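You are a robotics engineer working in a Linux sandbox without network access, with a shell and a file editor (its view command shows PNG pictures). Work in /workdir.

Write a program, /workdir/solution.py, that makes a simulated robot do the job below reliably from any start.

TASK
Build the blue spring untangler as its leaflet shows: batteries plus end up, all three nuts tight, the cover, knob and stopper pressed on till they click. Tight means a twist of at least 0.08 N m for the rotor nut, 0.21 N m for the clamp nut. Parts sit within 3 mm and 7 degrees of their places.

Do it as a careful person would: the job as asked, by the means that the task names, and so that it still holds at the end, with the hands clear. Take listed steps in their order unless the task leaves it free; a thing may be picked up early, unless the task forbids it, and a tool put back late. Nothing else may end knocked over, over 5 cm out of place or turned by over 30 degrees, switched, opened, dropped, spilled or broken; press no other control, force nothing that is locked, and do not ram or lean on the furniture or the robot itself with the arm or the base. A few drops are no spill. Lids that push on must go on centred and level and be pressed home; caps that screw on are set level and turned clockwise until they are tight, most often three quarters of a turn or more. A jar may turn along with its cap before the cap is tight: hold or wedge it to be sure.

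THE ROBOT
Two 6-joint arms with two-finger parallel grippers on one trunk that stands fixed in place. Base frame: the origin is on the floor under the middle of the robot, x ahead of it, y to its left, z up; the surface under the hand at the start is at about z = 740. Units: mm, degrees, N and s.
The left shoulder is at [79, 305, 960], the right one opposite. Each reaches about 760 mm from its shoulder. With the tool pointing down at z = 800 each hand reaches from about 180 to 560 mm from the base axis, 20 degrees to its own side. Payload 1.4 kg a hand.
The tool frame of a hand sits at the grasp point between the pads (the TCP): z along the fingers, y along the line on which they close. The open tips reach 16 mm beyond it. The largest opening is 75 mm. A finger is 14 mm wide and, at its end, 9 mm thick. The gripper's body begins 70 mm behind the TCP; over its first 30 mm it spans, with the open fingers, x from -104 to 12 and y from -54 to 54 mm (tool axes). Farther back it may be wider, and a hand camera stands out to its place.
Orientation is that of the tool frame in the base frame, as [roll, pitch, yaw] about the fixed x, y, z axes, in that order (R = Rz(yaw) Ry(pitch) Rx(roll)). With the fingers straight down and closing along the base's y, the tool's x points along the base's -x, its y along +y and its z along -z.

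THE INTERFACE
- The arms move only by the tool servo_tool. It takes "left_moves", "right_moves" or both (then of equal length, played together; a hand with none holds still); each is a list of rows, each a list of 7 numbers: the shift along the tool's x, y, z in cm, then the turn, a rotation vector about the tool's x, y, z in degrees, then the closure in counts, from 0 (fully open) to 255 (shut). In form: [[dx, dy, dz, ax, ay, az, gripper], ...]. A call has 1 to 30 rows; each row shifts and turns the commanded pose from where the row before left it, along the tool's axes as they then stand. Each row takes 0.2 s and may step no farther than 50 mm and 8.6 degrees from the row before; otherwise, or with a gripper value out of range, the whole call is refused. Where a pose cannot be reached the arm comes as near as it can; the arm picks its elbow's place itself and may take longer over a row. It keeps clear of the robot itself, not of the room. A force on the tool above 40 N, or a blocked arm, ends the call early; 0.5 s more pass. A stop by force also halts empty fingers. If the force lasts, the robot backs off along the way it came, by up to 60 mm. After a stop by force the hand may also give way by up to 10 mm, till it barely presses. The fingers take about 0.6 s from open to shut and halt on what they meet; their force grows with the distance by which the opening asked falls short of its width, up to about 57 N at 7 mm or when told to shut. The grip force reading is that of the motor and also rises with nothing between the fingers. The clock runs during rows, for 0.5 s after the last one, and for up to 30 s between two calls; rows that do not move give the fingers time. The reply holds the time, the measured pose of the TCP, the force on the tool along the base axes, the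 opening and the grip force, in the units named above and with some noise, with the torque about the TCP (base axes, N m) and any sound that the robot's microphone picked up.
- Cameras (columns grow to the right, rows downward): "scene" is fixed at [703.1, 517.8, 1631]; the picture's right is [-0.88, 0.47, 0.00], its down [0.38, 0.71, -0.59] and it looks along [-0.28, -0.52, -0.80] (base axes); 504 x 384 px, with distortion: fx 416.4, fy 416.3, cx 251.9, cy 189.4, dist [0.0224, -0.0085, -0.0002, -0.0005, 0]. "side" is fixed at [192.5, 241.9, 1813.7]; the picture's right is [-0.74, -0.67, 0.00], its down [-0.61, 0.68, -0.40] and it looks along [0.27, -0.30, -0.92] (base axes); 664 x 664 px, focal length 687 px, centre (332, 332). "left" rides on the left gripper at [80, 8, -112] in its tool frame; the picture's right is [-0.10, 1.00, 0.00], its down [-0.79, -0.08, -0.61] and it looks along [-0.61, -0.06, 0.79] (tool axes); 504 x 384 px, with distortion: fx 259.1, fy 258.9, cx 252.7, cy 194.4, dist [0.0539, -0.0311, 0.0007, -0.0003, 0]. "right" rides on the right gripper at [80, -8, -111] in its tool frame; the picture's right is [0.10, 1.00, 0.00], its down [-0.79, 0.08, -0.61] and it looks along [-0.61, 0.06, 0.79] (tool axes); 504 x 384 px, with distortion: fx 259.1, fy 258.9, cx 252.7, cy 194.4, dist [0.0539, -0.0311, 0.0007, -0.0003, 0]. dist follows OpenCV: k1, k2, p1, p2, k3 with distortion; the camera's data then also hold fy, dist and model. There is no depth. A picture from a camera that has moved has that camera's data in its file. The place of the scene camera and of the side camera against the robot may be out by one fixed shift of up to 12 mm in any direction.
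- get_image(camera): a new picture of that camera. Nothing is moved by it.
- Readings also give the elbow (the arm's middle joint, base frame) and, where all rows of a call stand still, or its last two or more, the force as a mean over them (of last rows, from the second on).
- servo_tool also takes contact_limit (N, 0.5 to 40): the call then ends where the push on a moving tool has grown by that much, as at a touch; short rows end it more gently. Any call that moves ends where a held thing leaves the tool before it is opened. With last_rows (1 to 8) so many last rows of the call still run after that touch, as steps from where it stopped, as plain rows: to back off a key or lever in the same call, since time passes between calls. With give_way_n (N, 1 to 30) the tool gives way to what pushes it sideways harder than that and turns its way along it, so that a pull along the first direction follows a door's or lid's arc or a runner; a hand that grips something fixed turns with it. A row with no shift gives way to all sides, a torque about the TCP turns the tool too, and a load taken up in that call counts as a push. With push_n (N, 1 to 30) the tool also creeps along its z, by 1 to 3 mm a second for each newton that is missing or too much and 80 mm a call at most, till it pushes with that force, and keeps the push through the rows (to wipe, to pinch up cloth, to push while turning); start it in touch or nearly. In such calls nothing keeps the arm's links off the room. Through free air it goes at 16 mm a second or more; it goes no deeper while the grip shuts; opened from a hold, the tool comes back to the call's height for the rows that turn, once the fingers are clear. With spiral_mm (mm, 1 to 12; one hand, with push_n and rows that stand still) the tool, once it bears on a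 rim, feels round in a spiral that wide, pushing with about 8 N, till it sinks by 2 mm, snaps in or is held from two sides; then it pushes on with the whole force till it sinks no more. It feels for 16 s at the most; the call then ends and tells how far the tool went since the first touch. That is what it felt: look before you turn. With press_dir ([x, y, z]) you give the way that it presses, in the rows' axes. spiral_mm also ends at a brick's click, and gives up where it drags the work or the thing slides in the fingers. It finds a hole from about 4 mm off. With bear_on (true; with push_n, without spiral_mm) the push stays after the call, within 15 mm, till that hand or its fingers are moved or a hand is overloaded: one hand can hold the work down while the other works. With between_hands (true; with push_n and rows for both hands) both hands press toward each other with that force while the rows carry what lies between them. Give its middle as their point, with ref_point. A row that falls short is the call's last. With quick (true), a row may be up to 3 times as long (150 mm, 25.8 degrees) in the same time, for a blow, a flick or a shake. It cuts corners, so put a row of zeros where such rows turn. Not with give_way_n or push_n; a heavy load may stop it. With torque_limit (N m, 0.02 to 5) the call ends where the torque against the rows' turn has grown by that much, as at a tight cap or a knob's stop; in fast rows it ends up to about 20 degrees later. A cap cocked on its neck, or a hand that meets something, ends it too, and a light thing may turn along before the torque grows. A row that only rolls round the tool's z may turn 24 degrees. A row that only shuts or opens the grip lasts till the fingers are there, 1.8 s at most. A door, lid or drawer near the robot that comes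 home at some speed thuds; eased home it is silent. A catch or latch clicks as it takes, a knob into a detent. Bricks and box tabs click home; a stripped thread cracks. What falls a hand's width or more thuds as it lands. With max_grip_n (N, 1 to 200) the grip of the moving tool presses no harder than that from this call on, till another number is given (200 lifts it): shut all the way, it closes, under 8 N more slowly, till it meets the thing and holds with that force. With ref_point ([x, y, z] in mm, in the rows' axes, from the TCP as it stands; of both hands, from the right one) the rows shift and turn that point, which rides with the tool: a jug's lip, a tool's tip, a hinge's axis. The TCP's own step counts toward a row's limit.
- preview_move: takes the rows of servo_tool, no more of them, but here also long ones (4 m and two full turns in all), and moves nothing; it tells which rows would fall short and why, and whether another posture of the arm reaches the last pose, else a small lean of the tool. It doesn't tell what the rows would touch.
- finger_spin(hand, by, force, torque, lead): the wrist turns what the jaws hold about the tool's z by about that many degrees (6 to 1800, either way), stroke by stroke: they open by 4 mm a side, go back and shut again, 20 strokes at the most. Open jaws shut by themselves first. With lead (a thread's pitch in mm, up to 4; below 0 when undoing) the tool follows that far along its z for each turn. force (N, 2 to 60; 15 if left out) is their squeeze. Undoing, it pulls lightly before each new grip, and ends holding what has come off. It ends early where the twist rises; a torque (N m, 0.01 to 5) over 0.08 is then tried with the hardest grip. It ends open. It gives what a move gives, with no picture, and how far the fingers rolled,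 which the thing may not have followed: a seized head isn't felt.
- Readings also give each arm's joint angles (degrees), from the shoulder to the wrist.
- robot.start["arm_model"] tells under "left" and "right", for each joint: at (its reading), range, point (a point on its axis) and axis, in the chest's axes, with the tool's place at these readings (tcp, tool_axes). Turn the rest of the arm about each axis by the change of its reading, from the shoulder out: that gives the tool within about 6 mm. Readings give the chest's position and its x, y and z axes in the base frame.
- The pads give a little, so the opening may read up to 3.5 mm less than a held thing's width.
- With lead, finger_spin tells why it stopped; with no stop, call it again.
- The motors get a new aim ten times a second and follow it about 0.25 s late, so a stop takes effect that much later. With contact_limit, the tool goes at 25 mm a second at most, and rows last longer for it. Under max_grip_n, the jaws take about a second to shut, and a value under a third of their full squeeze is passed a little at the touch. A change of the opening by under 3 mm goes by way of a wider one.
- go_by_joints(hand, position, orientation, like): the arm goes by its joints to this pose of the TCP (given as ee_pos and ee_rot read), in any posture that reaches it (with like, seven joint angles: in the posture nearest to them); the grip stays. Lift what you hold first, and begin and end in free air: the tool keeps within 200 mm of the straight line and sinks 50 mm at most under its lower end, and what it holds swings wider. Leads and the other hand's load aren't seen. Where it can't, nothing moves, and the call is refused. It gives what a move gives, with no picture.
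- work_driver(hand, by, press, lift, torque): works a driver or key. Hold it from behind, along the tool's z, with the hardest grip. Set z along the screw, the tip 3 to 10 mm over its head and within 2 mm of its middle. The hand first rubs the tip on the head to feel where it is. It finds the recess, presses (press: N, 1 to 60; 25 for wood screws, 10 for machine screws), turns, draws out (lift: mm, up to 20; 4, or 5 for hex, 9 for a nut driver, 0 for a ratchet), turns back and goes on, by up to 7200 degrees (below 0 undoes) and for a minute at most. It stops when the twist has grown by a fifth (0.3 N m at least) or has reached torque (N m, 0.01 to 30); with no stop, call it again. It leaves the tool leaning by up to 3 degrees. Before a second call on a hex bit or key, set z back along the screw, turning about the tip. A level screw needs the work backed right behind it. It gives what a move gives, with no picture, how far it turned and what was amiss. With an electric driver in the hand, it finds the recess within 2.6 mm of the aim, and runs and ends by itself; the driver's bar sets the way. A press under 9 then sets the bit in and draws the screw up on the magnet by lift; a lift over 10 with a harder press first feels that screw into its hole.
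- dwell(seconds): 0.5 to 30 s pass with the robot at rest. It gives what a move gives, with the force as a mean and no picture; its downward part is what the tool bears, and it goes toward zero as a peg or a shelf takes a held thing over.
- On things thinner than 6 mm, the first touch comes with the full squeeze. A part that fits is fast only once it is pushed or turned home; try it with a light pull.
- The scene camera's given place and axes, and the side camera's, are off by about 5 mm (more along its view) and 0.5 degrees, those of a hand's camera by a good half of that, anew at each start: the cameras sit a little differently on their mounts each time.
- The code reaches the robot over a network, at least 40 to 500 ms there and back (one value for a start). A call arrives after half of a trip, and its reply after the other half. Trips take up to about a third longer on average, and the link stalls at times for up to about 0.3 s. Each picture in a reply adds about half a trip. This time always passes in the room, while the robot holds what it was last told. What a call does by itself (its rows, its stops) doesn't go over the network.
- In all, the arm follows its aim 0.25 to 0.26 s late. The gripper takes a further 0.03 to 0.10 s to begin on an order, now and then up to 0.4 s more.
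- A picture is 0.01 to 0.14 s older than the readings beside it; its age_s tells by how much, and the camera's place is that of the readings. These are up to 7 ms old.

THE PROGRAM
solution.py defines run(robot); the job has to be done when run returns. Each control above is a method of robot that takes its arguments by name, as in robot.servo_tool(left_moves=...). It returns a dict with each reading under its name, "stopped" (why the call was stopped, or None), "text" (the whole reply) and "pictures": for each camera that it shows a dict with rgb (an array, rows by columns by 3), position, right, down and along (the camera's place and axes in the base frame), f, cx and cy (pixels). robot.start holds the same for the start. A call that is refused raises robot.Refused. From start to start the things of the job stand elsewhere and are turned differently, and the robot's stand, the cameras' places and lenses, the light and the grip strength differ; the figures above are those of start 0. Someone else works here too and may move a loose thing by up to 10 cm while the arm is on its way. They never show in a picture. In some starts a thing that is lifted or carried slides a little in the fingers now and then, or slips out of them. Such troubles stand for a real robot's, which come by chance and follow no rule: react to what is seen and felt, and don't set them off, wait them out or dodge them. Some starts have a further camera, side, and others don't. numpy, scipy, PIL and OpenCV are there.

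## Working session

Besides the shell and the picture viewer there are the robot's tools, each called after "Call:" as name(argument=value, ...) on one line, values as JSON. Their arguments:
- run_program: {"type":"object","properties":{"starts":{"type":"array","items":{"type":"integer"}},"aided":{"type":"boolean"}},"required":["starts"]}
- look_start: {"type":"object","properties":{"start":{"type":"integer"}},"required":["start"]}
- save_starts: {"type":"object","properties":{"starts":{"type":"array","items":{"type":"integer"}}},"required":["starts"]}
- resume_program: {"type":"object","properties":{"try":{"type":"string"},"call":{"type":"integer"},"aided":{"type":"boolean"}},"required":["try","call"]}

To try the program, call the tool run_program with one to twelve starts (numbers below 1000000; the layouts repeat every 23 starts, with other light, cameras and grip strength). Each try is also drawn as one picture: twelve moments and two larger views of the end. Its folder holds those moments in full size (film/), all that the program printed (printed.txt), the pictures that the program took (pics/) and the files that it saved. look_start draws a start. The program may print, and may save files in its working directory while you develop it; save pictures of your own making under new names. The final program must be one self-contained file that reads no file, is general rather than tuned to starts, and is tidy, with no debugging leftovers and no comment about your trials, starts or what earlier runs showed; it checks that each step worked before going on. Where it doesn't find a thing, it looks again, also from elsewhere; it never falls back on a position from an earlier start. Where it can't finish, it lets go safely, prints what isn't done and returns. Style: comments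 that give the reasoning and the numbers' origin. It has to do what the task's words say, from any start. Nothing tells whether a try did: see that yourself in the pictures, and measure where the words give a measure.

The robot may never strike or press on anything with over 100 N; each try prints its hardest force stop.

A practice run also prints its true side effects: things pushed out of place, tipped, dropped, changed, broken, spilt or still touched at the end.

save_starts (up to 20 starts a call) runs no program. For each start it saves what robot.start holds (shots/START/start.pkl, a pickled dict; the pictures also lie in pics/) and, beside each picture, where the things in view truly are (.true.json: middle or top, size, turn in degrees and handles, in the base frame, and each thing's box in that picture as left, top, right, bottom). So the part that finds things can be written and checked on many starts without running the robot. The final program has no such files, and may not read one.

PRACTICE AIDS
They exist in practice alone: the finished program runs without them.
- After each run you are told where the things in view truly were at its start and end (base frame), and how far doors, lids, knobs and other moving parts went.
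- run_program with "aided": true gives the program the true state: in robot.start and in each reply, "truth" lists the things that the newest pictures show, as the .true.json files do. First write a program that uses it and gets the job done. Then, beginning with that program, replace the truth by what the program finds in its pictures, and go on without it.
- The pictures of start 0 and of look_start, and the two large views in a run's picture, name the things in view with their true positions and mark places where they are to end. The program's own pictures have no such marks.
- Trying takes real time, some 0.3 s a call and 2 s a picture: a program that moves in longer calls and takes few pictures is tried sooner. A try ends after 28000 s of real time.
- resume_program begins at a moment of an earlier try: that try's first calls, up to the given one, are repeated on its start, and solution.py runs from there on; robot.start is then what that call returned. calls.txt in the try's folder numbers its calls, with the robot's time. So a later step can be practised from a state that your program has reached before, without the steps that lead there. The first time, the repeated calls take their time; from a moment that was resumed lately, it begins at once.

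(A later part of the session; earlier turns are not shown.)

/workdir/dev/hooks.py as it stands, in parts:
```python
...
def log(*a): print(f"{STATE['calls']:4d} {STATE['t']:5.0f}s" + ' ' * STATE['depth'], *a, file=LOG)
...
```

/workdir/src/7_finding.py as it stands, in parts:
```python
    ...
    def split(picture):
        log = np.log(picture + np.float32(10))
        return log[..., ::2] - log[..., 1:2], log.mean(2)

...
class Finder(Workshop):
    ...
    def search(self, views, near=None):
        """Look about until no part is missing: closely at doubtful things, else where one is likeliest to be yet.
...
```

Call:
run_program(starts=[62,64,69,71,73,77,75,76,78,88,89], aided=true)

```text
start 62: the program ran to its end; ended at 883 s after 337 calls; force stops 0; side effects: tangle base is still touched; tangle rotor is still touched; picture: runs/016_start62/film.png
truly, at the start (base frame, mm): battery cell middle [560.0, 314.0, 765.0], turned -107.0 degrees; beater peg middle [479.0, -38.0, 756.0], turned -173.0 degrees; battery cell middle [694.0, 405.0, 765.0], turned 173.0 degrees; beater peg middle [317.0, -261.0, 756.0], turned 140.0 degrees; spacer ring middle [583.0, 399.0, 745.0], turned -179.0 degrees; beater rotor middle [541.0, 254.0, 748.0], turned -69.0 degrees; untangler drum middle [729.0, -173.0, 770.0], turned 168.0 degrees; outlet chute middle [321.0, 11.0, 754.0], turned 172.0 degrees; spring cup middle [308.0, 116.0, 759.0], turned 43.0 degrees; drum plate middle [473.0, -284.0, 744.0], turned 164.0 degrees; feed hopper middle [580.0, -184.0, 761.0], turned -149.0 degrees; battery cover middle [393.0, 257.0, 754.0], turned 161.0 degrees; speed knob middle [376.0, 88.0, 749.0], turned -25.0 degrees; rotor nut middle [446.0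, -189.0, 758.0], turned 66.0 degrees; clamp nut middle [315.0, 296.0, 748.0], turned 27.0 degrees; clamp nut middle [522.0, -117.0, 748.0], turned -100.0 degrees
truly, at the end (base frame, mm): battery cell middle [560.0, 314.0, 765.0], turned -107.0 degrees; beater peg middle [479.0, -38.0, 756.0], turned -173.0 degrees; battery cell middle [694.0, 405.0, 765.0], turned 173.0 degrees; beater peg middle [317.0, -261.0, 756.0], turned 140.0 degrees; spacer ring middle [535.0, 56.0, 801.0], turned 163.0 degrees; beater rotor middle [538.0, 54.0, 842.0], turned 90.0 degrees; untangler drum middle [729.0, -173.0, 770.0], turned 168.0 degrees; outlet chute middle [321.0, 11.0, 754.0], turned 172.0 degrees; spring cup middle [308.0, 116.0, 759.0], turned 43.0 degrees; drum plate middle [473.0, -284.0, 744.0], turned 164.0 degrees; feed hopper middle [580.0, -184.0, 761.0], turned -149.0 degrees; battery cover middle [540.0, 157.0, 790.0], turned 89.0 degrees; speed knob middle [376.0, 88.0, 749.0], turned -25.0 degrees; rotor nut middle [446.0, -189.0, 758.0], turned 66.0 degrees; clamp nut middle [315.0, 296.0, 748.0], turned 27.0 degrees; clamp nut middle [522.0, -117.0, 748.0], turned -100.0 degrees
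the left arm stays 6 mm from where it is sent
the left arm stays 6 mm from where it is sent
the left arm stays 6 mm from where it is sent
the left arm stays 6 mm from where it is sent
Hopeless('too many')
cpu 248 337 119 MB 303

start 64: the program ran to its end; ended at 1503 s after 629 calls; force stops 0; side effects: none; picture: runs/016_start64/film.png
truly, at the start (base frame, mm): battery cell middle [428.0, 136.0, 765.0], turned -47.0 degrees; beater peg middle [572.0, -396.0, 756.0], turned -56.0 degrees; battery cell middle [546.0, 144.0, 765.0], turned -35.0 degrees; beater peg middle [298.0, -267.0, 756.0], turned 21.0 degrees; spacer ring middle [483.0, 69.0, 745.0], turned -33.0 degrees; beater rotor middle [370.0, 23.0, 748.0], turned -177.0 degrees; untangler drum middle [583.0, -481.0, 770.0], turned -34.0 degrees; outlet chute middle [460.0, -447.0, 754.0], turned -45.0 degrees; spring cup middle [313.0, 132.0, 759.0], turned -59.0 degrees; drum plate middle [587.0, -276.0, 744.0], turned -16.0 degrees; feed hopper middle [505.0, -274.0, 761.0], turned 10.0 degrees; battery cover middle [574.0, 37.0, 754.0], turned -102.0 degrees; speed knob middle [368.0, -200.0, 749.0], turned -155.0 degrees; rotor nut middle [378.0, -123.0, 749.0], turned 79.0 degrees; clamp nut middle [616.0, -176.0, 748.0], turned -115.0 degrees; clamp nut middle [312.0, -48.0, 748.0], turned -52.0 degrees
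truly, at the end (base frame, mm): battery cell middle [428.0, 136.0, 765.0], turned -47.0 degrees; beater peg middle [572.0, -396.0, 756.0], turned -56.0 degrees; battery cell middle [546.0, 144.0, 765.0], turned -35.0 degrees; beater peg middle [298.0, -267.0, 756.0], turned 21.0 degrees; spacer ring middle [534.0, -145.0, 801.0], turned -76.0 degrees; beater rotor middle [535.0, -145.0, 814.0], turned -88.0 degrees; untangler drum middle [583.0, -481.0, 770.0], turned -34.0 degrees; outlet chute middle [460.0, -447.0, 754.0], turned -45.0 degrees; spring cup middle [313.0, 132.0, 759.0], turned -59.0 degrees; drum plate middle [587.0, -276.0, 744.0], turned -16.0 degrees; feed hopper middle [505.0, -274.0, 761.0], turned 10.0 degrees; battery cover middle [574.0, 37.0, 754.0], turned -102.0 degrees; speed knob middle [368.0, -200.0, 749.0], turned -155.0 degrees; rotor nut middle [535.0, -145.0, 824.0], turned 128.0 degrees; clamp nut middle [305.0, 50.0, 748.0], turned -80.0 degrees; clamp nut middle [312.0, -48.0, 748.0], turned -52.0 degrees
the clamp nut is not where it was
the clamp nut is not where it was
TimeoutError('time limit')
cpu 327 629 146 MB 367

start 69: the program ran to its end; ended at 1503 s after 584 calls; force stops 0; side effects: none; picture: runs/016_start69/film.png
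truly, at the start (base frame, mm): battery cell middle [569.0, 79.0, 765.0], turned -48.0 degrees; beater peg middle [530.0, -442.0, 756.0], turned 145.0 degrees; battery cell middle [513.0, 144.0, 765.0], turned 168.0 degrees; beater peg middle [587.0, -424.0, 756.0], turned 83.0 degrees; spacer ring middle [508.0, 216.0, 745.0], turned 103.0 degrees; beater rotor middle [367.0, 182.0, 748.0], turned 138.0 degrees; untangler drum middle [467.0, -480.0, 770.0], turned 150.0 degrees; outlet chute middle [296.0, -284.0, 754.0], turned -169.0 degrees; spring cup middle [431.0, 55.0, 759.0], turned 11.0 degrees; drum plate middle [555.0, -278.0, 744.0], turned -2.0 degrees; feed hopper middle [530.0, -334.0, 761.0], turned -129.0 degrees; battery cover middle [675.0, 185.0, 754.0], turned -142.0 degrees; speed knob middle [331.0, 103.0, 749.0], turned 79.0 degrees; rotor nut middle [723.0, -454.0, 749.0], turned -96.0 degrees; clamp nut middle [363.0, -127.0, 748.0], turned 13.0 degrees; clamp nut middle [275.0, -137.0, 748.0], turned 101.0 degrees
truly, at the end (base frame, mm): battery cell middle [569.0, 79.0, 765.0], turned -48.0 degrees; beater peg middle [530.0, -442.0, 756.0], turned 145.0 degrees; battery cell middle [513.0, 144.0, 765.0], turned 168.0 degrees; beater peg middle [587.0, -424.0, 756.0], turned 83.0 degrees; spacer ring middle [534.0, -145.0, 801.0], turned 94.0 degrees; beater rotor middle [534.0, -146.0, 814.0], turned 89.0 degrees; untangler drum middle [467.0, -480.0, 770.0], turned 150.0 degrees; outlet chute middle [296.0, -284.0, 754.0], turned -169.0 degrees; spring cup middle [431.0, 55.0, 759.0], turned 11.0 degrees; drum plate middle [555.0, -278.0, 744.0], turned -2.0 degrees; feed hopper middle [530.0, -334.0, 761.0], turned -129.0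 degrees; battery cover middle [675.0, 185.0, 754.0], turned -142.0 degrees; speed knob middle [331.0, 103.0, 749.0], turned 79.0 degrees; rotor nut middle [534.0, -146.0, 826.0], turned -29.0 degrees; clamp nut middle [363.0, -127.0, 748.0], turned 13.0 degrees; clamp nut middle [275.0, -137.0, 748.0], turned 101.0 degrees
TimeoutError('time limit')
cpu 225 584 123 MB 300

start 71: the program ran to its end; ended at 1501 s after 699 calls; force stops 0; side effects: tangle lock is still touched; picture: runs/016_start71/film.png
truly, at the start (base frame, mm): battery cell middle [561.0, 133.0, 765.0], turned -85.0 degrees; beater peg middle [571.0, -413.0, 756.0], turned 75.0 degrees; battery cell middle [313.0, 110.0, 765.0], turned -9.0 degrees; beater peg middle [293.0, -452.0, 756.0], turned 176.0 degrees; spacer ring middle [368.0, -124.0, 745.0], turned -18.0 degrees; beater rotor middle [621.0, 231.0, 748.0], turned -85.0 degrees; untangler drum middle [709.0, -426.0, 770.0], turned -72.0 degrees; outlet chute middle [421.0, 51.0, 754.0], turned -68.0 degrees; spring cup middle [423.0, 153.0, 759.0], turned 35.0 degrees; drum plate middle [571.0, -289.0, 744.0], turned 89.0 degrees; feed hopper middle [326.0, -206.0, 761.0], turned 90.0 degrees; battery cover middle [562.0, 39.0, 754.0], turned -85.0 degrees; speed knob middle [302.0, -3.0, 749.0], turned -138.0 degrees; rotor nut middle [432.0, -458.0, 749.0], turned -135.0 degrees; clamp nut middle [365.0, 73.0, 748.0], turned -91.0 degrees; clamp nut middle [375.0, -5.0, 748.0], turned -35.0 degrees
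truly, at the end (base frame, mm): battery cell middle [561.0, 133.0, 765.0], turned -85.0 degrees; beater peg middle [571.0, -413.0, 756.0], turned 75.0 degrees; battery cell middle [313.0, 110.0, 765.0], turned -9.0 degrees; beater peg middle [293.0, -452.0, 756.0], turned 176.0 degrees; spacer ring middle [534.0, -145.0, 801.0], turned 23.0 degrees; beater rotor middle [535.0, -145.0, 814.0], turned -91.0 degrees; untangler drum middle [709.0, -426.0, 770.0], turned -72.0 degrees; outlet chute middle [421.0, 51.0, 754.0], turned -68.0 degrees; spring cup middle [423.0, 153.0, 759.0], turned 35.0 degrees; drum plate middle [571.0, -289.0, 744.0], turned 89.0 degrees; feed hopper middle [326.0, -206.0, 761.0], turned 90.0 degrees; battery cover middle [562.0, 39.0, 754.0], turned -85.0 degrees; speed knob middle [302.0, -3.0, 749.0], turned -138.0 degrees; rotor nut middle [535.0, -145.0, 825.0], turned -88.0 degrees; clamp nut middle [365.0, 73.0, 748.0], turned -91.0 degrees; clamp nut middle [375.0, -5.0, 748.0], turned -35.0 degrees
the right arm stays 6 mm from where it is sent
TimeoutError('time limit')
cpu 195 699 133 MB 309

start 73: the program ran to its end; ended at 389 s after 116 calls; force stops 0; side effects: none; picture: runs/016_start73/film.png
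truly, at the start (base frame, mm): battery cell middle [442.0, 278.0, 765.0], turned 30.0 degrees; beater peg middle [634.0, -251.0, 756.0], turned 61.0 degrees; battery cell middle [569.0, 259.0, 765.0], turned 178.0 degrees; beater peg middle [602.0, -128.0, 765.0], turned 125.0 degrees; spacer ring middle [687.0, 367.0, 745.0], turned -161.0 degrees; beater rotor middle [343.0, 339.0, 748.0], turned -66.0 degrees; untangler drum middle [548.0, -226.0, 770.0], turned 60.0 degrees; outlet chute middle [292.0, -145.0, 754.0], turned -170.0 degrees; spring cup middle [569.0, 421.0, 759.0], turned -164.0 degrees; drum plate middle [566.0, -128.0, 744.0], turned 13.0 degrees; feed hopper middle [377.0, -266.0, 761.0], turned -91.0 degrees; battery cover middle [336.0, 52.0, 754.0], turned -177.0 degrees; speed knob middle [366.0, 203.0, 749.0], turned 169.0 degrees; rotor nut middle [355.0, 142.0, 749.0], turned 177.0 degrees; clamp nut middle [585.0, 350.0, 748.0], turned -103.0 degrees; clamp nut middle [301.0, -78.0, 748.0], turned -129.0 degrees
truly, at the end (base frame, mm): battery cell middle [442.0, 278.0, 765.0], turned 30.0 degrees; beater peg middle [634.0, -251.0, 756.0], turned 61.0 degrees; battery cell middle [569.0, 259.0, 765.0], turned 178.0 degrees; beater peg middle [602.0, -128.0, 765.0], turned 125.0 degrees; spacer ring middle [687.0, 367.0, 745.0], turned -161.0 degrees; beater rotor middle [343.0, 339.0, 748.0], turned -66.0 degrees; untangler drum middle [548.0, -226.0, 770.0], turned 60.0 degrees; outlet chute middle [292.0, -145.0, 754.0], turned -170.0 degrees; spring cup middle [569.0, 421.0, 759.0], turned -164.0 degrees; drum plate middle [566.0, -128.0, 744.0], turned 13.0 degrees; feed hopper middle [377.0, -266.0, 761.0], turned -91.0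 degrees; battery cover middle [540.0, 157.0, 790.0], turned -90.0 degrees; speed knob middle [366.0, 203.0, 749.0], turned 169.0 degrees; rotor nut middle [355.0, 142.0, 749.0], turned 177.0 degrees; clamp nut middle [585.0, 350.0, 748.0], turned -103.0 degrees; clamp nut middle [301.0, -78.0, 748.0], turned -129.0 degrees
the spacer is not where it was
the spacer is not where it was
the spacer is not where it was
the spacer is not where it was
Hopeless('too many')
cpu 102 116 46 MB 339

start 77: the program ran to its end; ended at 621 s after 186 calls; force stops 0; side effects: none; picture: runs/016_start77/film.png
truly, at the start (base frame, mm): battery cell middle [520.0, 176.0, 765.0], turned -67.0 degrees; beater peg middle [339.0, -342.0, 756.0], turned -53.0 degrees; battery cell middle [591.0, 128.0, 765.0], turned 170.0 degrees; beater peg middle [559.0, -246.0, 756.0], turned -94.0 degrees; spacer ring middle [415.0, 247.0, 745.0], turned 156.0 degrees; beater rotor middle [469.0, 309.0, 748.0], turned 75.0 degrees; untangler drum middle [545.0, -323.0, 770.0], turned -49.0 degrees; outlet chute middle [330.0, -29.0, 754.0], turned 53.0 degrees; spring cup middle [357.0, 259.0, 759.0], turned -82.0 degrees; drum plate middle [559.0, -164.0, 744.0], turned 2.0 degrees; feed hopper middle [468.0, -407.0, 761.0], turned -105.0 degrees; battery cover middle [602.0, 216.0, 754.0], turned -158.0 degrees; speed knob middle [674.0, 257.0, 749.0], turned 172.0 degrees; rotor nut middle [613.0, -91.0, 749.0], turned 61.0 degrees; clamp nut middle [296.0, -126.0, 748.0], turned 124.0 degrees; clamp nut middle [367.0, 143.0, 748.0], turned 15.0 degrees
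truly, at the end (base frame, mm): battery cell middle [520.0, 176.0, 765.0], turned -67.0 degrees; beater peg middle [339.0, -342.0, 756.0], turned -53.0 degrees; battery cell middle [591.0, 128.0, 765.0], turned 170.0 degrees; beater peg middle [559.0, -246.0, 756.0], turned -94.0 degrees; spacer ring middle [535.0, -44.0, 801.0], turned -116.0 degrees; beater rotor middle [535.0, -45.0, 814.0], turned 89.0 degrees; untangler drum middle [545.0, -323.0, 770.0], turned -49.0 degrees; outlet chute middle [330.0, -29.0, 754.0], turned 53.0 degrees; spring cup middle [357.0, 259.0, 759.0], turned -82.0 degrees; drum plate middle [559.0, -164.0, 744.0], turned 2.0 degrees; feed hopper middle [468.0, -407.0, 761.0], turned -105.0 degrees; battery cover middle [602.0, 216.0, 754.0], turned -158.0 degrees; speed knob middle [674.0, 257.0, 749.0], turned 172.0 degrees; rotor nut middle [613.0, -91.0, 749.0], turned 61.0 degrees; clamp nut middle [296.0, -126.0, 748.0], turned 124.0 degrees; clamp nut middle [367.0, 143.0, 748.0], turned 15.0 degrees
the spacer is not where it was
the spacer is not where it was
the rotor nut is not where it was
the rotor nut is not where it was
Hopeless('too many')
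cpu 196 186 74 MB 308

start 75: the program ran to its end; ended at 307 s after 94 calls; force stops 4, the hardest at 40 N; side effects: tangle drum is still touched; picture: runs/016_start75/film.png
truly, at the start (base frame, mm): battery cell middle [516.0, 422.0, 765.0], turned -54.0 degrees; beater peg middle [447.0, -36.0, 756.0], turned 15.0 degrees; battery cell middle [503.0, 243.0, 765.0], turned -78.0 degrees; beater peg middle [390.0, 100.0, 756.0], turned -45.0 degrees; spacer ring middle [328.0, 301.0, 745.0], turned 125.0 degrees; beater rotor middle [713.0, 370.0, 748.0], turned 178.0 degrees; untangler drum middle [448.0, -247.0, 770.0], turned 69.0 degrees; outlet chute middle [302.0, -246.0, 754.0], turned -151.0 degrees; spring cup middle [424.0, 329.0, 759.0], turned 3.0 degrees; drum plate middle [691.0, -281.0, 744.0], turned -98.0 degrees; feed hopper middle [548.0, -89.0, 761.0], turned -98.0 degrees; battery cover middle [345.0, 178.0, 754.0], turned -122.0 degrees; speed knob middle [304.0, -28.0, 749.0], turned -147.0 degrees; rotor nut middle [676.0, -177.0, 749.0], turned 169.0 degrees; clamp nut middle [556.0, 260.0, 748.0], turned 75.0 degrees; clamp nut middle [359.0, 3.0, 748.0], turned -88.0 degrees
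truly, at the end (base frame, mm): battery cell middle [516.0, 422.0, 765.0], turned -54.0 degrees; beater peg middle [447.0, -36.0, 756.0], turned 15.0 degrees; battery cell middle [503.0, 243.0, 765.0], turned -78.0 degrees; beater peg middle [390.0, 100.0, 756.0], turned -45.0 degrees; spacer ring middle [328.0, 301.0, 745.0], turned 125.0 degrees; beater rotor middle [713.0, 370.0, 748.0], turned 178.0 degrees; untangler drum middle [507.0, 48.0, 850.0], turned -91.0 degrees; outlet chute middle [302.0, -246.0, 754.0], turned -151.0 degrees; spring cup middle [445.0, 55.0, 769.0], turned -89.0 degrees; drum plate middle [691.0, -281.0, 744.0], turned -98.0 degrees; feed hopper middle [548.0, -89.0, 761.0], turned -98.0 degrees; battery cover middle [345.0, 178.0, 754.0], turned -122.0 degrees; speed knob middle [304.0, -28.0, 749.0], turned -147.0 degrees; rotor nut middle [676.0, -177.0, 749.0], turned 169.0 degrees; clamp nut middle [556.0, 260.0, 748.0], turned 75.0 degrees; clamp nut middle [359.0, 3.0, 748.0], turned -88.0 degrees
the right arm was stopped: stopped in row 23 (right hand): the force on the tool passed its limit at 40 N (the readings are from after the stop); the commanded pose is now the measured one
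the right arm was stopped: stopped in row 7 (right hand): the force on the tool passed its limit at 40 N (the readings are from after the stop); the commanded pose is now the measured one
the right arm was stopped: stopped in row 5 (right hand): the force on the tool passed its limit at 40 N (the readings are from after the stop); the commanded pose is now the measured one
the right arm was stopped: stopped in row 5 (right hand): the force on the tool passed its limit at 40 N (the readings are from after the stop); the commanded pose is now the measured one
Hopeless('too many')
cpu 102 94 32 MB 327

start 76: the program ran to its end; ended at 1479 s after 607 calls; force stops 0; side effects: tangle nut1 is still touched; picture: runs/016_start76/film.png
truly, at the start (base frame, mm): battery cell middle [673.0, 392.0, 765.0], turned 40.0 degrees; beater peg middle [280.0, 181.0, 756.0], turned 2.0 degrees; battery cell middle [558.0, 231.0, 765.0], turned -170.0 degrees; beater peg middle [587.0, -91.0, 756.0], turned 158.0 degrees; spacer ring middle [355.0, 330.0, 745.0], turned -20.0 degrees; beater rotor middle [449.0, 296.0, 748.0], turned 84.0 degrees; untangler drum middle [652.0, -199.0, 770.0], turned 113.0 degrees; outlet chute middle [313.0, -3.0, 754.0], turned 106.0 degrees; spring cup middle [587.0, 318.0, 759.0], turned -33.0 degrees; drum plate middle [541.0, -215.0, 744.0], turned -94.0 degrees; feed hopper middle [377.0, -260.0, 761.0], turned -176.0 degrees; battery cover middle [463.0, 385.0, 754.0], turned -136.0 degrees; speed knob middle [625.0, 86.0, 749.0], turned 146.0 degrees; rotor nut middle [308.0, 46.0, 749.0], turned 36.0 degrees; clamp nut middle [362.0, 212.0, 748.0], turned 104.0 degrees; clamp nut middle [328.0, 159.0, 748.0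], turned -15.0 degrees
truly, at the end (base frame, mm): battery cell middle [673.0, 392.0, 765.0], turned 40.0 degrees; beater peg middle [280.0, 181.0, 756.0], turned 2.0 degrees; battery cell middle [558.0, 231.0, 765.0], turned -170.0 degrees; beater peg middle [587.0, -91.0, 756.0], turned 158.0 degrees; spacer ring middle [355.0, 330.0, 745.0], turned -20.0 degrees; beater rotor middle [449.0, 296.0, 748.0], turned 84.0 degrees; untangler drum middle [520.0, 76.0, 827.0], turned -82.0 degrees; outlet chute middle [471.0, 69.0, 812.0], turned -82.0 degrees; spring cup middle [431.0, 65.0, 770.0], turned -82.0 degrees; drum plate middle [521.0, 76.0, 866.0], turned -82.0 degrees; feed hopper middle [377.0, -260.0, 761.0], turned -176.0 degrees; battery cover middle [404.0, 429.0, 754.0], turned -132.0 degrees; speed knob middle [625.0, 86.0, 749.0], turned 146.0 degrees; rotor nut middle [308.0, 46.0, 749.0], turned 36.0 degrees; clamp nut middle [362.0, 212.0, 748.0], turned 104.0 degrees; clamp nut middle [514.0, 120.0, 874.0], turned -160.0 degrees
the base is not where it was
the clamp nut does not sit right
the left arm stays 22 mm from where it is sent
the left arm stays 22 mm from where it is sent
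Hopeless('too many')
cpu 244 607 149 MB 307

start 78: the program ran to its end; ended at 1374 s after 514 calls; force stops 0; side effects: tangle nut0 is still touched; picture: runs/016_start78/film.png
truly, at the start (base frame, mm): battery cell middle [328.0, 108.0, 765.0], turned 101.0 degrees; beater peg middle [323.0, 211.0, 756.0], turned 89.0 degrees; battery cell middle [452.0, 330.0, 765.0], turned 87.0 degrees; beater peg middle [544.0, -48.0, 756.0], turned 158.0 degrees; spacer ring middle [379.0, 227.0, 745.0], turned 109.0 degrees; beater rotor middle [667.0, 399.0, 748.0], turned -108.0 degrees; untangler drum middle [658.0, -175.0, 770.0], turned 109.0 degrees; outlet chute middle [414.0, -179.0, 763.0], turned -86.0 degrees; spring cup middle [381.0, 329.0, 759.0], turned -114.0 degrees; drum plate middle [629.0, -278.0, 744.0], turned -174.0 degrees; feed hopper middle [548.0, -116.0, 761.0], turned -98.0 degrees; battery cover middle [552.0, 406.0, 754.0], turned -170.0 degrees; speed knob middle [533.0, 241.0, 749.0], turned -131.0 degrees; rotor nut middle [372.0, 119.0, 749.0], turned -168.0 degrees; clamp nut middle [366.0, 20.0, 748.0], turned 75.0 degrees; clamp nut middle [390.0, -232.0, 748.0], turned -7.0 degrees
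truly, at the end (base frame, mm): battery cell middle [328.0, 108.0, 765.0], turned 101.0 degrees; beater peg middle [323.0, 211.0, 756.0], turned 89.0 degrees; battery cell middle [452.0, 330.0, 765.0], turned 87.0 degrees; beater peg middle [544.0, -48.0, 756.0], turned 158.0 degrees; spacer ring middle [379.0, 227.0, 745.0], turned 109.0 degrees; beater rotor middle [667.0, 399.0, 748.0], turned -108.0 degrees; untangler drum middle [520.0, 86.0, 827.0], turned -78.0 degrees; outlet chute middle [472.0, 77.0, 811.0], turned -78.0 degrees; spring cup middle [432.0, 69.0, 770.0], turned -77.0 degrees; drum plate middle [521.0, 87.0, 865.0], turned -78.0 degrees; feed hopper middle [548.0, -116.0, 761.0], turned -98.0 degrees; battery cover middle [552.0, 406.0, 754.0], turned -170.0 degrees; speed knob middle [533.0, 241.0, 749.0], turned -131.0 degrees; rotor nut middle [372.0, 119.0, 749.0], turned -168.0 degrees; clamp nut middle [512.0, 131.0, 873.0], turned -20.0 degrees; clamp nut middle [390.0, -232.0, 748.0], turned -7.0 degrees
the clamp nut does not sit right
the left arm stays 22 mm from where it is sent
the left arm stays 23 mm from where it is sent
the left arm stays 17 mm from where it is sent
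Hopeless('too many')
cpu 215 514 122 MB 326

start 88: the program ran to its end; ended at 837 s after 279 calls; force stops 0; side effects: tangle cup is still touched; picture: runs/016_start88/film.png
truly, at the start (base frame, mm): battery cell middle [519.0, 159.0, 765.0], turned -132.0 degrees; beater peg middle [622.0, -231.0, 756.0], turned 27.0 degrees; battery cell middle [664.0, 259.0, 765.0], turned 117.0 degrees; beater peg middle [415.0, -345.0, 756.0], turned -44.0 degrees; spacer ring middle [386.0, 300.0, 745.0], turned 115.0 degrees; beater rotor middle [493.0, 262.0, 748.0], turned -83.0 degrees; untangler drum middle [547.0, -274.0, 770.0], turned -177.0 degrees; outlet chute middle [446.0, -413.0, 754.0], turned -150.0 degrees; spring cup middle [316.0, 206.0, 759.0], turned 76.0 degrees; drum plate middle [588.0, -181.0, 744.0], turned -6.0 degrees; feed hopper middle [671.0, -297.0, 761.0], turned 21.0 degrees; battery cover middle [601.0, 205.0, 754.0], turned -91.0 degrees; speed knob middle [580.0, 316.0, 749.0], turned 49.0 degrees; rotor nut middle [455.0, -334.0, 749.0], turned 4.0 degrees; clamp nut middle [323.0, 32.0, 748.0], turned 40.0 degrees; clamp nut middle [354.0, -57.0, 748.0], turned 157.0 degrees
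truly, at the end (base frame, mm): battery cell middle [519.0, 159.0, 765.0], turned -132.0 degrees; beater peg middle [622.0, -231.0, 756.0], turned 27.0 degrees; battery cell middle [664.0, 259.0, 765.0], turned 117.0 degrees; beater peg middle [415.0, -345.0, 756.0], turned -44.0 degrees; spacer ring middle [386.0, 300.0, 745.0], turned 115.0 degrees; beater rotor middle [493.0, 262.0, 748.0], turned -83.0 degrees; untangler drum middle [547.0, -274.0, 770.0], turned -177.0 degrees; outlet chute middle [446.0, -413.0, 754.0], turned -150.0 degrees; spring cup middle [451.0, -45.0, 774.0], turned -91.0 degrees; drum plate middle [588.0, -181.0, 744.0], turned -6.0 degrees; feed hopper middle [671.0, -297.0, 761.0], turned 21.0 degrees; battery cover middle [601.0, 205.0, 754.0], turned -91.0 degrees; speed knob middle [580.0, 316.0, 749.0], turned 49.0 degrees; rotor nut middle [455.0, -334.0, 749.0], turned 4.0 degrees; clamp nut middle [323.0, 32.0, 748.0], turned 40.0 degrees; clamp nut middle [354.0, -57.0, 748.0], turned 157.0 degrees
the cup does not go in
the cup does not go in
the cup does not go in
the cup does not go in
Hopeless('too many')
cpu 175 279 102 MB 326

start 89: the program ran to its end; ended at 1500 s after 560 calls; force stops 0; side effects: tangle nut1 is still touched; picture: runs/016_start89/film.png
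truly, at the start (base frame, mm): battery cell middle [460.0, 292.0, 765.0], turned 140.0 degrees; beater peg middle [618.0, -128.0, 756.0], turned 177.0 degrees; battery cell middle [306.0, 294.0, 765.0], turned -170.0 degrees; beater peg middle [439.0, -256.0, 756.0], turned -57.0 degrees; spacer ring middle [437.0, 350.0, 745.0], turned -37.0 degrees; beater rotor middle [563.0, 285.0, 748.0], turned -30.0 degrees; untangler drum middle [601.0, -220.0, 770.0], turned 132.0 degrees; outlet chute middle [471.0, -309.0, 754.0], turned -126.0 degrees; spring cup middle [561.0, 365.0, 759.0], turned -94.0 degrees; drum plate middle [564.0, -66.0, 744.0], turned -9.0 degrees; feed hopper middle [498.0, -170.0, 761.0], turned -149.0 degrees; battery cover middle [446.0, 231.0, 754.0], turned 103.0 degrees; speed knob middle [324.0, 174.0, 749.0], turned -174.0 degrees; rotor nut middle [286.0, 95.0, 749.0], turned -49.0 degrees; clamp nut middle [369.0, 250.0, 748.0], turned -13.0 degrees; clamp nut middle [300.0, -7.0, 748.0], turned -86.0 degrees
truly, at the end (base frame, mm): battery cell middle [460.0, 292.0, 765.0], turned 140.0 degrees; beater peg middle [618.0, -128.0, 756.0], turned 177.0 degrees; battery cell middle [306.0, 294.0, 765.0], turned -170.0 degrees; beater peg middle [439.0, -256.0, 756.0], turned -57.0 degrees; spacer ring middle [437.0, 350.0, 745.0], turned -37.0 degrees; beater rotor middle [563.0, 285.0, 748.0], turned -30.0 degrees; untangler drum middle [534.0, 55.0, 826.0], turned -88.0 degrees; outlet chute middle [484.0, 54.0, 810.0], turned -90.0 degrees; spring cup middle [445.0, 54.0, 769.0], turned -91.0 degrees; drum plate middle [534.0, 55.0, 865.0], turned -89.0 degrees; feed hopper middle [498.0, -170.0, 761.0], turned -149.0 degrees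; battery cover middle [446.0, 231.0, 754.0], turned 103.0 degrees; speed knob middle [324.0, 174.0, 749.0], turned -174.0 degrees; rotor nut middle [286.0, 95.0, 749.0], turned -49.0 degrees; clamp nut middle [369.0, 250.0, 748.0], turned -13.0 degrees; clamp nut middle [534.0, 100.0, 872.0], turned -143.0 degrees
TimeoutError('time limit')
cpu 221 560 128 MB 423
```

```bash
cd /workdir && grep -n "wrench\|RAMP\|LIMIT\|key:\|SETBACK\|STEP" runs/016_start89/log.txt | cut -c1-150; echo; awk '/wrench/{f=1} f' runs/016_start89/log.txt | grep "felt\|part \|room\|RAMP\|key" | sed -e 's/sd \[[^]]*\]//; s/dx \[[^]]*\]//' -e 's/  */ /g' | cut -c1-170 | awk 'NR<34'
```

```text
70:  42   152s STEP 9 cup cpu 67
118:  72   241s STEP 10 drum cpu 86
178: 145   421s STEP 11 chute cpu 118
220: 179   506s STEP 12 plate cpu 138
277: 221   624s STEP 13 clamp nut cpu 164
339: 263   740s   wrench left 395 275 38.0 [-4.  0. 22.] -35
346: 267   756s   RAMP 30 8
557: 495  1384s   RAMP 200 8
583: 521  1433s   RAMP 8 8
597: 535  1458s   RAMP 15 8
610: 546  1475s   RAMP 25 8
623: 557  1494s   LIMIT

 266 752s l part ok sh 0.86 pr 0.79 n 138 d 174 -> [ -0.3 45.4 132.1] lean 0.2 yaw 9.9 | err [ 1.1 -0.1 -0.6] true tilt 0 yaw 15
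 267 756s RAMP 30 8
 269 759s felt w 26.7 grip 26.5 F [-1.8, -1.5, 8.0] tq [0.09, 0.09, -0.03] lag [ 0 288 167 177 -240 13] turn -0.58 at 36.7 z 7.7
 270 761s felt w 26.7 grip 25.7 F [-0.6, 1.9, 7.0] tq [0.15, 0.15, 0.01] lag [ 16 275 181 160 -273 -17] turn -0.81 at 34.9 z 7.7
 271 762s felt w 26.7 grip 25.7 F [2.0, -2.2, 10.3] tq [0.12, 0.1, 0.04] lag [ 8 286 155 209 -296 8] turn -0.82 at 32.9 z 7.7
 272 764s felt w 26.4 grip 25.9 F [-2.2, 0.5, 6.8] tq [0.12, 0.07, -0.03] lag [ 21 290 137 249 -319 13] turn -0.78 at 30.9 z 7.7
 273 766s felt w 26.3 grip 31.6 F [-1.8, -0.3, 9.4] tq [0.06, 0.05, 0.08] lag [ 18 272 171 233 -317 -6] turn -1.00 at 29.1 z 7.7
 277 771s l part ok sh 0.80 pr 0.76 n 142 d 151 -> [ -0.3 45.4 132. ] lean 0.5 yaw 9.9 | err [ 1.2 -0. -0.6] true tilt 0 yaw 9
 277 771s room [ 1. -1.3 0. ] lean 0.0 yaw -1.3
 279 777s felt w 27.3 grip 10.1 F [-1.2, 0.3, 2.8] tq [0.01, -0.06, 0.04] lag [ 21 29 34 -29 -96 -61] turn -0.87 at -22.3 z 7.6
 280 780s felt w 27.3 grip 10.1 F [-4.1, 1.4, -0.3] tq [0.02, -0.11, 0.01] lag [ 5 130 -71 88 -97 -74] turn -0.86 at -82.0 z 7.6
 284 792s l part ok sh 0.81 pr 0.76 n 143 d 150 -> [ -0.3 45.4 131.7] lean 0.8 yaw 9.9 | err [1.2 0. 0.1] true tilt 0 yaw -109
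 284 792s room [ 1.3 -1.4 0. ] lean 0.0 yaw -1.4
 286 798s felt w 27.2 grip 9.8 F [-2.4, 1.0, 1.5] tq [0.03, -0.04, 0.08] lag [ 17 7 76 -67 -98 -54] turn -0.86 at -22.4 z 7.3
 287 801s felt w 27.1 grip 10.0 F [-4.5, 1.3, 0.0] tq [0.0, -0.09, 0.02] lag [ 9 97 -7 37 -87 -42] turn -0.53 at -82.4 z 7.3
 292 815s l part ok sh 0.80 pr 0.77 n 147 d 149 -> [ -0.2 45.4 131.3] lean 0.9 yaw 9.9 | err [ 1.3 0. -0.4] true tilt 0 yaw 133
 292 815s room [ 1.5 -1.3 0. ] lean 0.0 yaw -1.4
 294 821s felt w 27.3 grip 10.6 F [0.3, 0.5, 2.7] tq [0.03, -0.06, 0.06] lag [ 8 -36 78 -13 -107 -48] turn -0.98 at -22.4 z 6.9
 295 824s felt w 26.8 grip 10.3 F [-3.3, 1.9, -0.7] tq [0.01, -0.13, 0.05] lag [ 17 91 -55 118 -113 -82] turn -0.87 at -82.2 z 6.9
 301 840s l part ok sh 0.84 pr 0.79 n 142 d 150 -> [ -0.3 45.3 131. ] lean 1.4 yaw 9.9 | err [ 1.2 -0. -0.7] true tilt 0 yaw 15
 301 840s room [ 1.6 -1.3 0. ] lean 0.0 yaw -1.5
 305 852s felt w 27.0 grip 6.6 F [1.6, -1.8, 2.9] tq [0.07, 0.02, 0.09] lag [ 19 0 55 -5 -136 -64] turn -1.16 at -22.3 z 6.6
 306 855s felt w 27.2 grip 5.9 F [-2.5, 0.3, -0.5] tq [-0.04, 0.03, 0.09] lag [ 5 132 -93 165 -126 -88] turn -1.08 at -82.1 z 6.6
 311 869s l part ok sh 0.82 pr 0.76 n 145 d 148 -> [ -0.4 45.2 130.7] lean 1.7 yaw 9.9 | err [ 1.2 -0.1 0. ] true tilt 0 yaw -102
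 311 869s room [ 1.6 -1.4 0. ] lean 0.0 yaw -1.5
 317 884s felt w 26.8 grip 8.5 F [1.5, -0.8, 2.5] tq [0.02, 0.01, 0.06] lag [ 6 0 37 25 -70 -59] turn -0.84 at -22.5 z 6.3
 318 888s felt w 26.8 grip 8.5 F [-3.4, 0.2, -0.4] tq [0.0, -0.06, 0.03] lag [ -6 120 -95 148 -44 -60] turn -0.68 at -82.3 z 6.3
 324 904s l part ok sh 0.83 pr 0.77 n 145 d 151 -> [ -0.5 45.2 130.2] lean 1.8 yaw 9.9 | err [ 1.1 -0.1 -0.4] true tilt 0 yaw 140
 324 904s room [ 1.5 -1.6 0. ] lean 0.0 yaw -1.5
 329 917s felt w 26.4 grip 10.5 F [0.6, -0.7, 1.7] tq [0.06, 0.02, 0.05] lag [ 9 53 -4 36 -93 -73] turn -1.06 at -22.1 z 5.8
 330 920s felt w 26.4 grip 10.3 F [-4.4, 1.3, -0.7] tq [0.0, -0.1, 0.07] lag [ -1 151 -105 154 -51 -72] turn -0.76 at -82.2 z 5.8
 336 937s l part ok sh 0.85 pr 0.80 n 144 d 149 -> [ -0.6 45.2 129.9] lean 2.2 yaw 9.9 | err [ 1. -0.1 0.2] true tilt 0 yaw 21
 336 937s room [ 1.5 -1.7 0. ] lean 0.0 yaw -1.5
```

```bash
cd /workdir && cat > fl.py <<'E'
import sys,re
run=sys.argv[1];out=[];line=''
for l in open(f'runs/{run}/log.txt'):
    if 'wrench' in l or 'RAMP' in l or 'LIMIT' in l or 'SETBACK' in l or 'key:' in l or 'turned' in l or 'text:' in l: out.append(line);line=' '.join(l.split())[:130]+' ::'
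    elif not out: continue
    elif 'felt' in l:
        m=re.search(r'grip (\S+) F \[(.*?)\] tq \[(.*?)\].*turn (\S+) at (\S+) z (\S+)',l);line+=f" {float(m[5]):.0f}:{m[3].split()[-1]}"
    elif 'part ok' in l and ('RAMP' in line or 'wrench' in line) and 'true tilt' in l:
        m=re.search(r'-> \[(.*?)\].*true tilt (\d+) yaw (\S+)',l);line+=f" <z{m[1].split()[2]} y{m[3]}"
    elif ' room ' in l: line+=f" b{l.split()[-1]}>"
out.append(line)
k=[i for i,l in enumerate(out) if 'wrench' in l]
print('\n'.join(out[k[0]:]) if k else 'none')
E
for s in 89 64 69 71; do echo == $s; python3 fl.py 016_start$s; done
```

```text
== 89
263 740s wrench left 395 275 38.0 [-4. 0. 22.] -35 :: <z132.1 y15
267 756s RAMP 30 8 :: 37:-0.03 35:0.01 33:0.04 31:-0.03 29:0.08 <z132. y9 b-1.3> -22:0.04 -82:0.01 <z131.7 y-109 b-1.4> -22:0.08 -82:0.02 <z131.3 y133 b-1.4> -22:0.06 -82:0.05 <z131. y15 b-1.5> -22:0.09 -82:0.09 <z130.7 y-102 b-1.5> -22:0.06 -82:0.03 <z130.2 y140 b-1.5> -22:0.05 -82:0.07 <z129.9 y21 b-1.5> -22:0.04 -82:0.07 <z129.5 y-98 b-1.4> -22:0.06 -82:0.04 <z129.1 y142 b-1.4> -22:0.06 -83:0.08 <z128.8 y22 b-1.4> -22:0.08 -82:0.04 <z128.4 y-97 b-1.4> -22:0.09 -82:0.03 <z128. y143 b-1.4> -22:0.08 -82:0.04 <z127.6 y23 b-1.4> -22:0.13 -82:0.0 <z127.3 y-97 b-1.3> -22:0.06 -82:0.02 <z126.9 y143 b-1.3> -22:0.03 -82:0.04 <z126.5 y23 b-1.4> -22:0.06 -82:0.02 <z126.1 y-97 b-1.3> -22:0.06 -82:0.07 <z125.7 y143 b-1.3> -22:0.05 -82:0.04 <z125.1 y23 b-1.3> -22:0.06 -82:0.08 <z123.6 y-97 b-1.0> -22:0.04 -82:0.11 <z122.9 y143 b-1.0> -22:0.09 -82:0.07 <z122.5 y24 b-1.0> -22:0.01 -82:0.07 <z122.7 y-11 b-0.9> -22:0.16 -82:0.11 <z122.8 y-20 b-0.9>
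495 1384s RAMP 200 8 :: 37:-0.01 36:0.07 35:0.17 33:0.13 32:0.12 31:0.1 29:0.1 27:0.1 26:0.18 25:0.17 23:0.19 22:0.06 20:0.16 18:0.04 17:0.15 16:0.09 14:0.21 13:0.16 <z123.2 y-42 b-1.1>
521 1433s RAMP 8 8 :: 37:-0.01 35:0.03 33:0.06 30:0.11 28:0.09 26:0.13 <z123.1 y-43 b-1.0>
535 1458s RAMP 15 8 :: 37:-0.02 35:0.05 33:0.1 31:0.07 28:0.2 26:0.18 <z122.6 y-48 b-1.1>
546 1475s RAMP 25 8 :: 37:-0.06 35:0.05 33:0.09 30:0.11 28:0.12 26:0.22 <z122.9 y-52 b-1.1>
557 1494s LIMIT :: 37:0.0
560 1500s text: stopped in row 6 (left hand): the torque grew by the amount asked; the commanded pose is now the measured one [] ::
== 64
202 700s wrench right 380 340 21.8 [-4. 0. 26.] -35 :: <z81.2 y-143
206 722s RAMP 30 8 :: 20:0.0 18:0.0 16:0.03 14:0.05 12:0.07 <z80.9 y-151 b0.4> 0:0.05 -20:0.0 <z80.7 y172 b0.5> 0:0.04 -20:0.04 <z80.6 y134 b0.5> -0:0.08 -20:0.05 <z80.5 y94 b0.6> 0:0.09 -20:0.05 <z80.3 y56 b0.5> -0:0.02 -20:0.01 <z80.2 y17 b0.5> 0:0.05 -20:0.05 <z80. y-23 b0.6> 0:0.07 -20:0.05 <z79.9 y-63 b0.5> -0:0.02 -20:0.0 <z79.7 y-101 b0.6> -0:0.07 -20:0.08 <z79.6 y-140 b0.5> -0:0.09 -20:0.1 <z79.5 y-179 b0.5> -0:0.04 -20:0.04 <z79.4 y142 b0.5> 0:0.05 -20:0.03 <z79.2 y103 b0.5> 0:0.04 -20:0.07 <z79.1 y64 b0.6> -0:0.08 -20:0.06 <z78.9 y25 b0.6> -0:0.05 -20:0.06 <z78.8 y-14 b0.5> -0:0.04 -20:0.04 <z78.7 y-53 b0.5> 0:0.06 -20:0.04 <z78.5 y-93 b0.6> -0:0.04 -20:0.04 <z78.5 y-131 b0.5> 0:0.04 -20:0.03 <z78.4 y-169 b0.5> 0:0.08 -20:0.11 <z78.2 y151 b0.5> -0:0.05 -20:0.07 <z78.1 y115 b0.5> 0:0.06 -20:0.02 <z78. y76 b0.6> -0:0.08 -20:0.11 <z77.9 y37 b0.5> -0:0.03 -20:0.05 <z77.7 y-3 b0.5> -0:0.08 -20:0.06 <z77.6 y-40 b0.5> -0:0.04 -20:0.08 <z77.5 y-79 b0.6> -0:0.12 -20:0.07 <z77.4 y-119 b0.5> -0:0.03 -20:0.05 <z77.3 y-155 b0.5> 0:0.05 -20:0.08 <z77.2 y166 b0.5> -0:0.03 -20:0.07 <z77.2 y127 b0.5>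 -0:0.06 -20:0.03 <z77. y87 b0.5> -0:0.06 -20:0.04 <z76.9 y49 b0.5> -0:0.09 -20:0.05 <z76.8 y11 b0.6> -0:0.03 -20:0.08 <z76.7 y-30 b0.6> -0:0.04 -20:0.02 <z76.6 y-67 b0.6> 0:0.08 -20:0.03 <z76.5 y-105 b0.5> 0:0.04 -20:0.03 <z76.4 y-143 b0.6> -0:0.09 -20:0.09 <z76.3 y177 b0.5> -0:0.04 -20:0.05 <z76.2 y138 b0.5> -0:0.08 -20:0.07 <z76.1 y99 b0.6> -0:0.05 -20:0.07 <z76. y60 b0.5> -0:0.08 -20:0.04 <z75.8 y22 b0.5> -0:0.03 -20:0.05 <z75.7 y-16 b0.6> -0:0.06 -20:0.05 <z75.6 y-56 b0.5> -0:0.05 -20:0.09 <z75.5 y-95 b0.5> -0:0.08 -20:0.05 <z75.3 y-133 b0.6> -0:0.1 -20:0.09 <z75.2 y-172 b0.6> 0:0.06 -20:0.03 <z75.2 y150 b0.6> -0:0.06 -20:0.09 <z75. y111 b0.5> -0:0.03 -20:0.07 <z74.9 y73 b0.5> -0:0.05 -20:0.1 <z74.7 y33 b0.5> -0:0.05 -20:0.04 <z74.6 y-5 b0.6> -0:0.0 -20:0.03 <z74.6 y-44 b0.5> 0:0.09 -20:0.05 <z74.5 y-83 b0.5> -0:0.11 -20:0.09 <z74.4 y-122 b0.5> 1:0.1 -20:0.07 <z74.4 y-142 b0.5> 0:0.08 -20:0.12 <z74.4 y-142 b0.5> 0:0.04 -20:0.14 <z74.4 y-142 b0.5> 0:0.05 -20:0.07 <z74.3 y-142 b0.5> 0:0.09 -19:0.08 <z74.3 y-142 b0.6>
585 1429s RAMP 200 8 :: 20:0.06 19:0.18 18:0.26 17:0.4 16:0.34 14:0.35 13:0.4 11:0.32 10:0.37 8:0.31 7:0.32 5:0.22 3:0.2 2:0.2 -0:0.11 -2:0.13 -3:0.08 -5:0.15 <z74.3 y-142 b0.6>
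608 1468s RAMP 8 8 :: 20:0.03 18:0.12 15:0.07 13:0.12 10:0.05 8:0.05 <z74.4 y-142 b0.6>
619 1485s RAMP 15 8 :: 20:0.03 18:0.11 15:0.11 13:0.12 10:0.09 8:0.11
== 69
194 648s wrench right 105 75 33.8 [-2. 0. 26.] -25 :: <z80.7 y-9
200 680s RAMP 30 8 :: -256:-0.01 -258:0.05 -260:0.0 -262:0.03 -264:-0.01 <z80.6 y-15 b0.9> 89:0.06 74:0.07 <z80.7 y-44 b0.9> 89:0.06 74:0.08 <z80.5 y-73 b1.0> 89:0.06 74:0.07 <z80.4 y-103 b1.0> 89:0.06 74:0.07 <z80.4 y-132 b1.0> 89:0.02 74:0.08 <z80.3 y-160 b0.9> 89:0.01 74:0.05 <z80.3 y171 b1.0> 89:0.03 74:0.04 <z80. y143 b1.0> 89:0.06 74:0.04 <z80.1 y120 b1.0> 89:0.0 74:0.02 <z80. y90 b1.0> 89:0.05 74:0.03 <z80. y61 b1.0> 89:0.05 74:0.02 <z79.9 y31 b1.0> 89:0.05 74:0.09 <z79.8 y1 b1.0> 89:0.02 74:0.06 <z79.8 y-29 b1.0> 89:0.05 74:0.04 <z79.5 y-59 b1.0> 89:0.03 74:0.03 <z79.5 y-89 b1.0> 89:0.06 74:0.09 <z79.5 y-119 b0.9> 89:0.06 74:0.07 <z79.4 y-148 b0.9> 89:0.06 74:0.03 <z79.4 y-178 b1.0> 89:0.09 74:0.06 <z79.4 y151 b0.9> 89:0.06 74:0.06 <z79.2 y122 b1.0> 88:0.03 74:0.08 <z79.1 y91 b1.0> 89:0.06 74:0.07 <z79. y61 b1.0> 89:0.03 74:0.08 <z78.9 y31 b1.0> 89:0.03 74:0.1 <z79. y2 b0.9> 89:0.04 74:0.02 <z78.8 y-28 b0.9> 88:0.1 74:0.05 <z78.7 y-59 b0.9> 89:0.0 74:0.03 <z78.7 y-89 b0.9> 89:0.05 74:-0.01 <z78.5 y-118 b0.9> 89:0.03 74:0.07 <z78.4 y-149 b0.9> 88:0.05 74:0.03 <z78.4 y-179 b1.0> 89:0.08 74:0.05 <z78.3 y151 b0.9> 89:0.05 74:0.09 <z78.3 y121 b0.9> 89:0.03 73:0.05 <z78.3 y91 b0.9> 89:0.08 74:0.05 <z78.2 y61 b0.9> 89:0.04 74:0.0 <z78. y32 b0.9> 89:0.02 74:0.03 <z77.9 y1 b0.9> 89:0.06 74:0.07 <z78. y-29 b0.9> 89:0.03 74:0.06 <z77.9 y-58 b0.9> 89:0.04 74:0.07 <z77.6 y-88 b1.0> 89:0.04 74:0.03 <z77.7 y-118 b1.0> 89:0.08 74:0.05 <z77.5 y-149 b0.9> 89:0.05 74:0.05 <z77.4 y-179 b0.9> 89:0.05 74:0.03 <z77.3 y152 b0.9> 89:0.06 74:0.06 <z77.4 y122 b1.0>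 89:0.06 74:0.04 <z77.2 y92 b0.9> 89:0.02 74:0.08
== 71
161 440s wrench right 105 75 33.8 [-2. 0. 26.] -25 :: <z80.7 y56
166 466s RAMP 30 1.5 :: -256:-0.04 -258:0.0 -260:0.02 -262:0.0 -264:0.0 <z80.7 y49 b0.0> 89:0.04 75:0.03 <z80.6 y21 b0.1> 89:0.05 75:0.08 <z80.6 y-8 b0.1> 89:0.04 74:0.02 <z80.5 y-37 b0.1> 89:0.01 74:0.05 <z80.4 y-66 b0.1> 90:0.05 74:0.07 <z80.3 y-94 b0.1> 89:0.03 74:0.05 <z80.4 y-122 b0.1> 89:0.07 74:0.05 <z80.4 y-152 b0.0> 89:0.04 75:0.01 <z80.2 y-180 b-0.0> 90:0.02 74:0.08 <z80.1 y150 b0.1> 90:0.02 75:0.02 <z80. y121 b0.0> 90:0.04 75:0.07 <z80. y91 b0.0> 90:0.06 74:0.0 <z79.9 y62 b0.1> 89:0.01 74:0.07 <z79.9 y31 b0.1> 89:0.11 74:0.06 <z79.8 y2 b0.1> 90:0.07 74:0.04 <z79.7 y-28 b0.0> 89:0.04 74:0.07 <z79.6 y-58 b0.1> 89:0.08 75:0.03 <z79.6 y-88 b0.0> 90:0.04 75:0.06 <z79.5 y-117 b0.1> 90:0.05 74:0.05 <z79.4 y-148 b0.0> 89:0.02 75:0.01 <z79.2 y-177 b-0.0> 89:0.03 75:0.07 <z79.2 y153 b0.1> 90:0.03 75:0.08 <z79.2 y123 b0.1> 89:0.06 74:0.03 <z78.9 y93 b-0.0> 90:0.05 75:0.06 <z79. y63 b-0.0> 90:0.05 75:0.08 <z78.9 y33 b-0.0> 89:0.04 75:0.0 <z78.8 y3 b0.0> 90:0.05 74:0.07 <z78.8 y-27 b0.0> 89:0.06 74:0.05 <z78.7 y-58 b-0.0> 90:0.05 75:0.02 <z78.5 y-87 b0.1> 90:0.02 75:0.07 <z78.4 y-117 b0.0> 89:0.04 75:0.09 <z78.5 y-147 b-0.0> 90:0.02 74:0.04 <z78.4 y-177 b0.0> 89:0.08 75:0.06 <z78.3 y153 b0.1> 90:0.03 74:0.03 <z78.2 y123 b0.0> 90:0.01 75:0.09 <z78.1 y93 b0.1> 90:0.02 74:0.08 <z78.1 y63 b0.1> 89:0.06 74:0.03 <z77.9 y32 b0.0> 90:0.03 75:0.05 <z77.8 y3 b-0.1> 90:0.07 75:0.03 <z77.7 y-27 b0.0> 89:0.05 75:0.02 <z77.6 y-57 b-0.1> 90:0.05 75:0.03 <z77.6 y-87 b-0.0> 90:0.07 75:0.09 <z77.6 y-117 b-0.0> 90:0.05 74:0.08 <z77.4 y-147 b-0.0> 89:0.02 74:0.04 <z77.4 y-177 b0.0> 89:0.08 74:0.05 <z77.1 y153 b-0.1> 90:0.08 75:0.05 <z77.2 y123 b-0.0> 90:0.03 74:0.02 <z77.2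 y93 b-0.0> 90:0.04 75:0.03 <z77.1 y63 b0.0> 89:0.05 74:0.09 <z77. y33 b-0.0> 90:0.03 75:0.06 <z76.9 y3 b0.0> 90:0.05 74:0.07 <z76.7 y-27 b-0.1> 90:0.04 74:0.07 <z76.7 y-57 b0.0> 89:0.02 74:0.03 <z76.7 y-87 b-0.1> 90:0.07 74:0.03 <z76.5 y-118 b-0.0> 89:0.01 74:0.07
610 1306s SETBACK the right arm stays 6 mm from where it is sent ::
621 1338s wrench right 105 75 33.8 [-2. 0. 26.] -25 :: <z76.2 y-148
627 1367s RAMP 30 1.5 :: -256:-0.06 -258:-0.01 -260:0.02 -262:0.01 -264:0.02 <z76.2 y-156 b0.0> 89:0.02 74:0.06 <z76.2 y177 b0.1> 89:0.02 74:0.02 <z76.2 y148 b0.0> 90:0.01 74:0.06 <z76.1 y119 b0.0> 90:0.08 74:0.07 <z76. y90 b0.0> 90:0.07 75:0.04 <z75.9 y61 b-0.0> 89:0.05 75:0.02 <z75.9 y31 b0.0> 89:0.02 75:0.03 <z75.9 y2 b-0.0>
```

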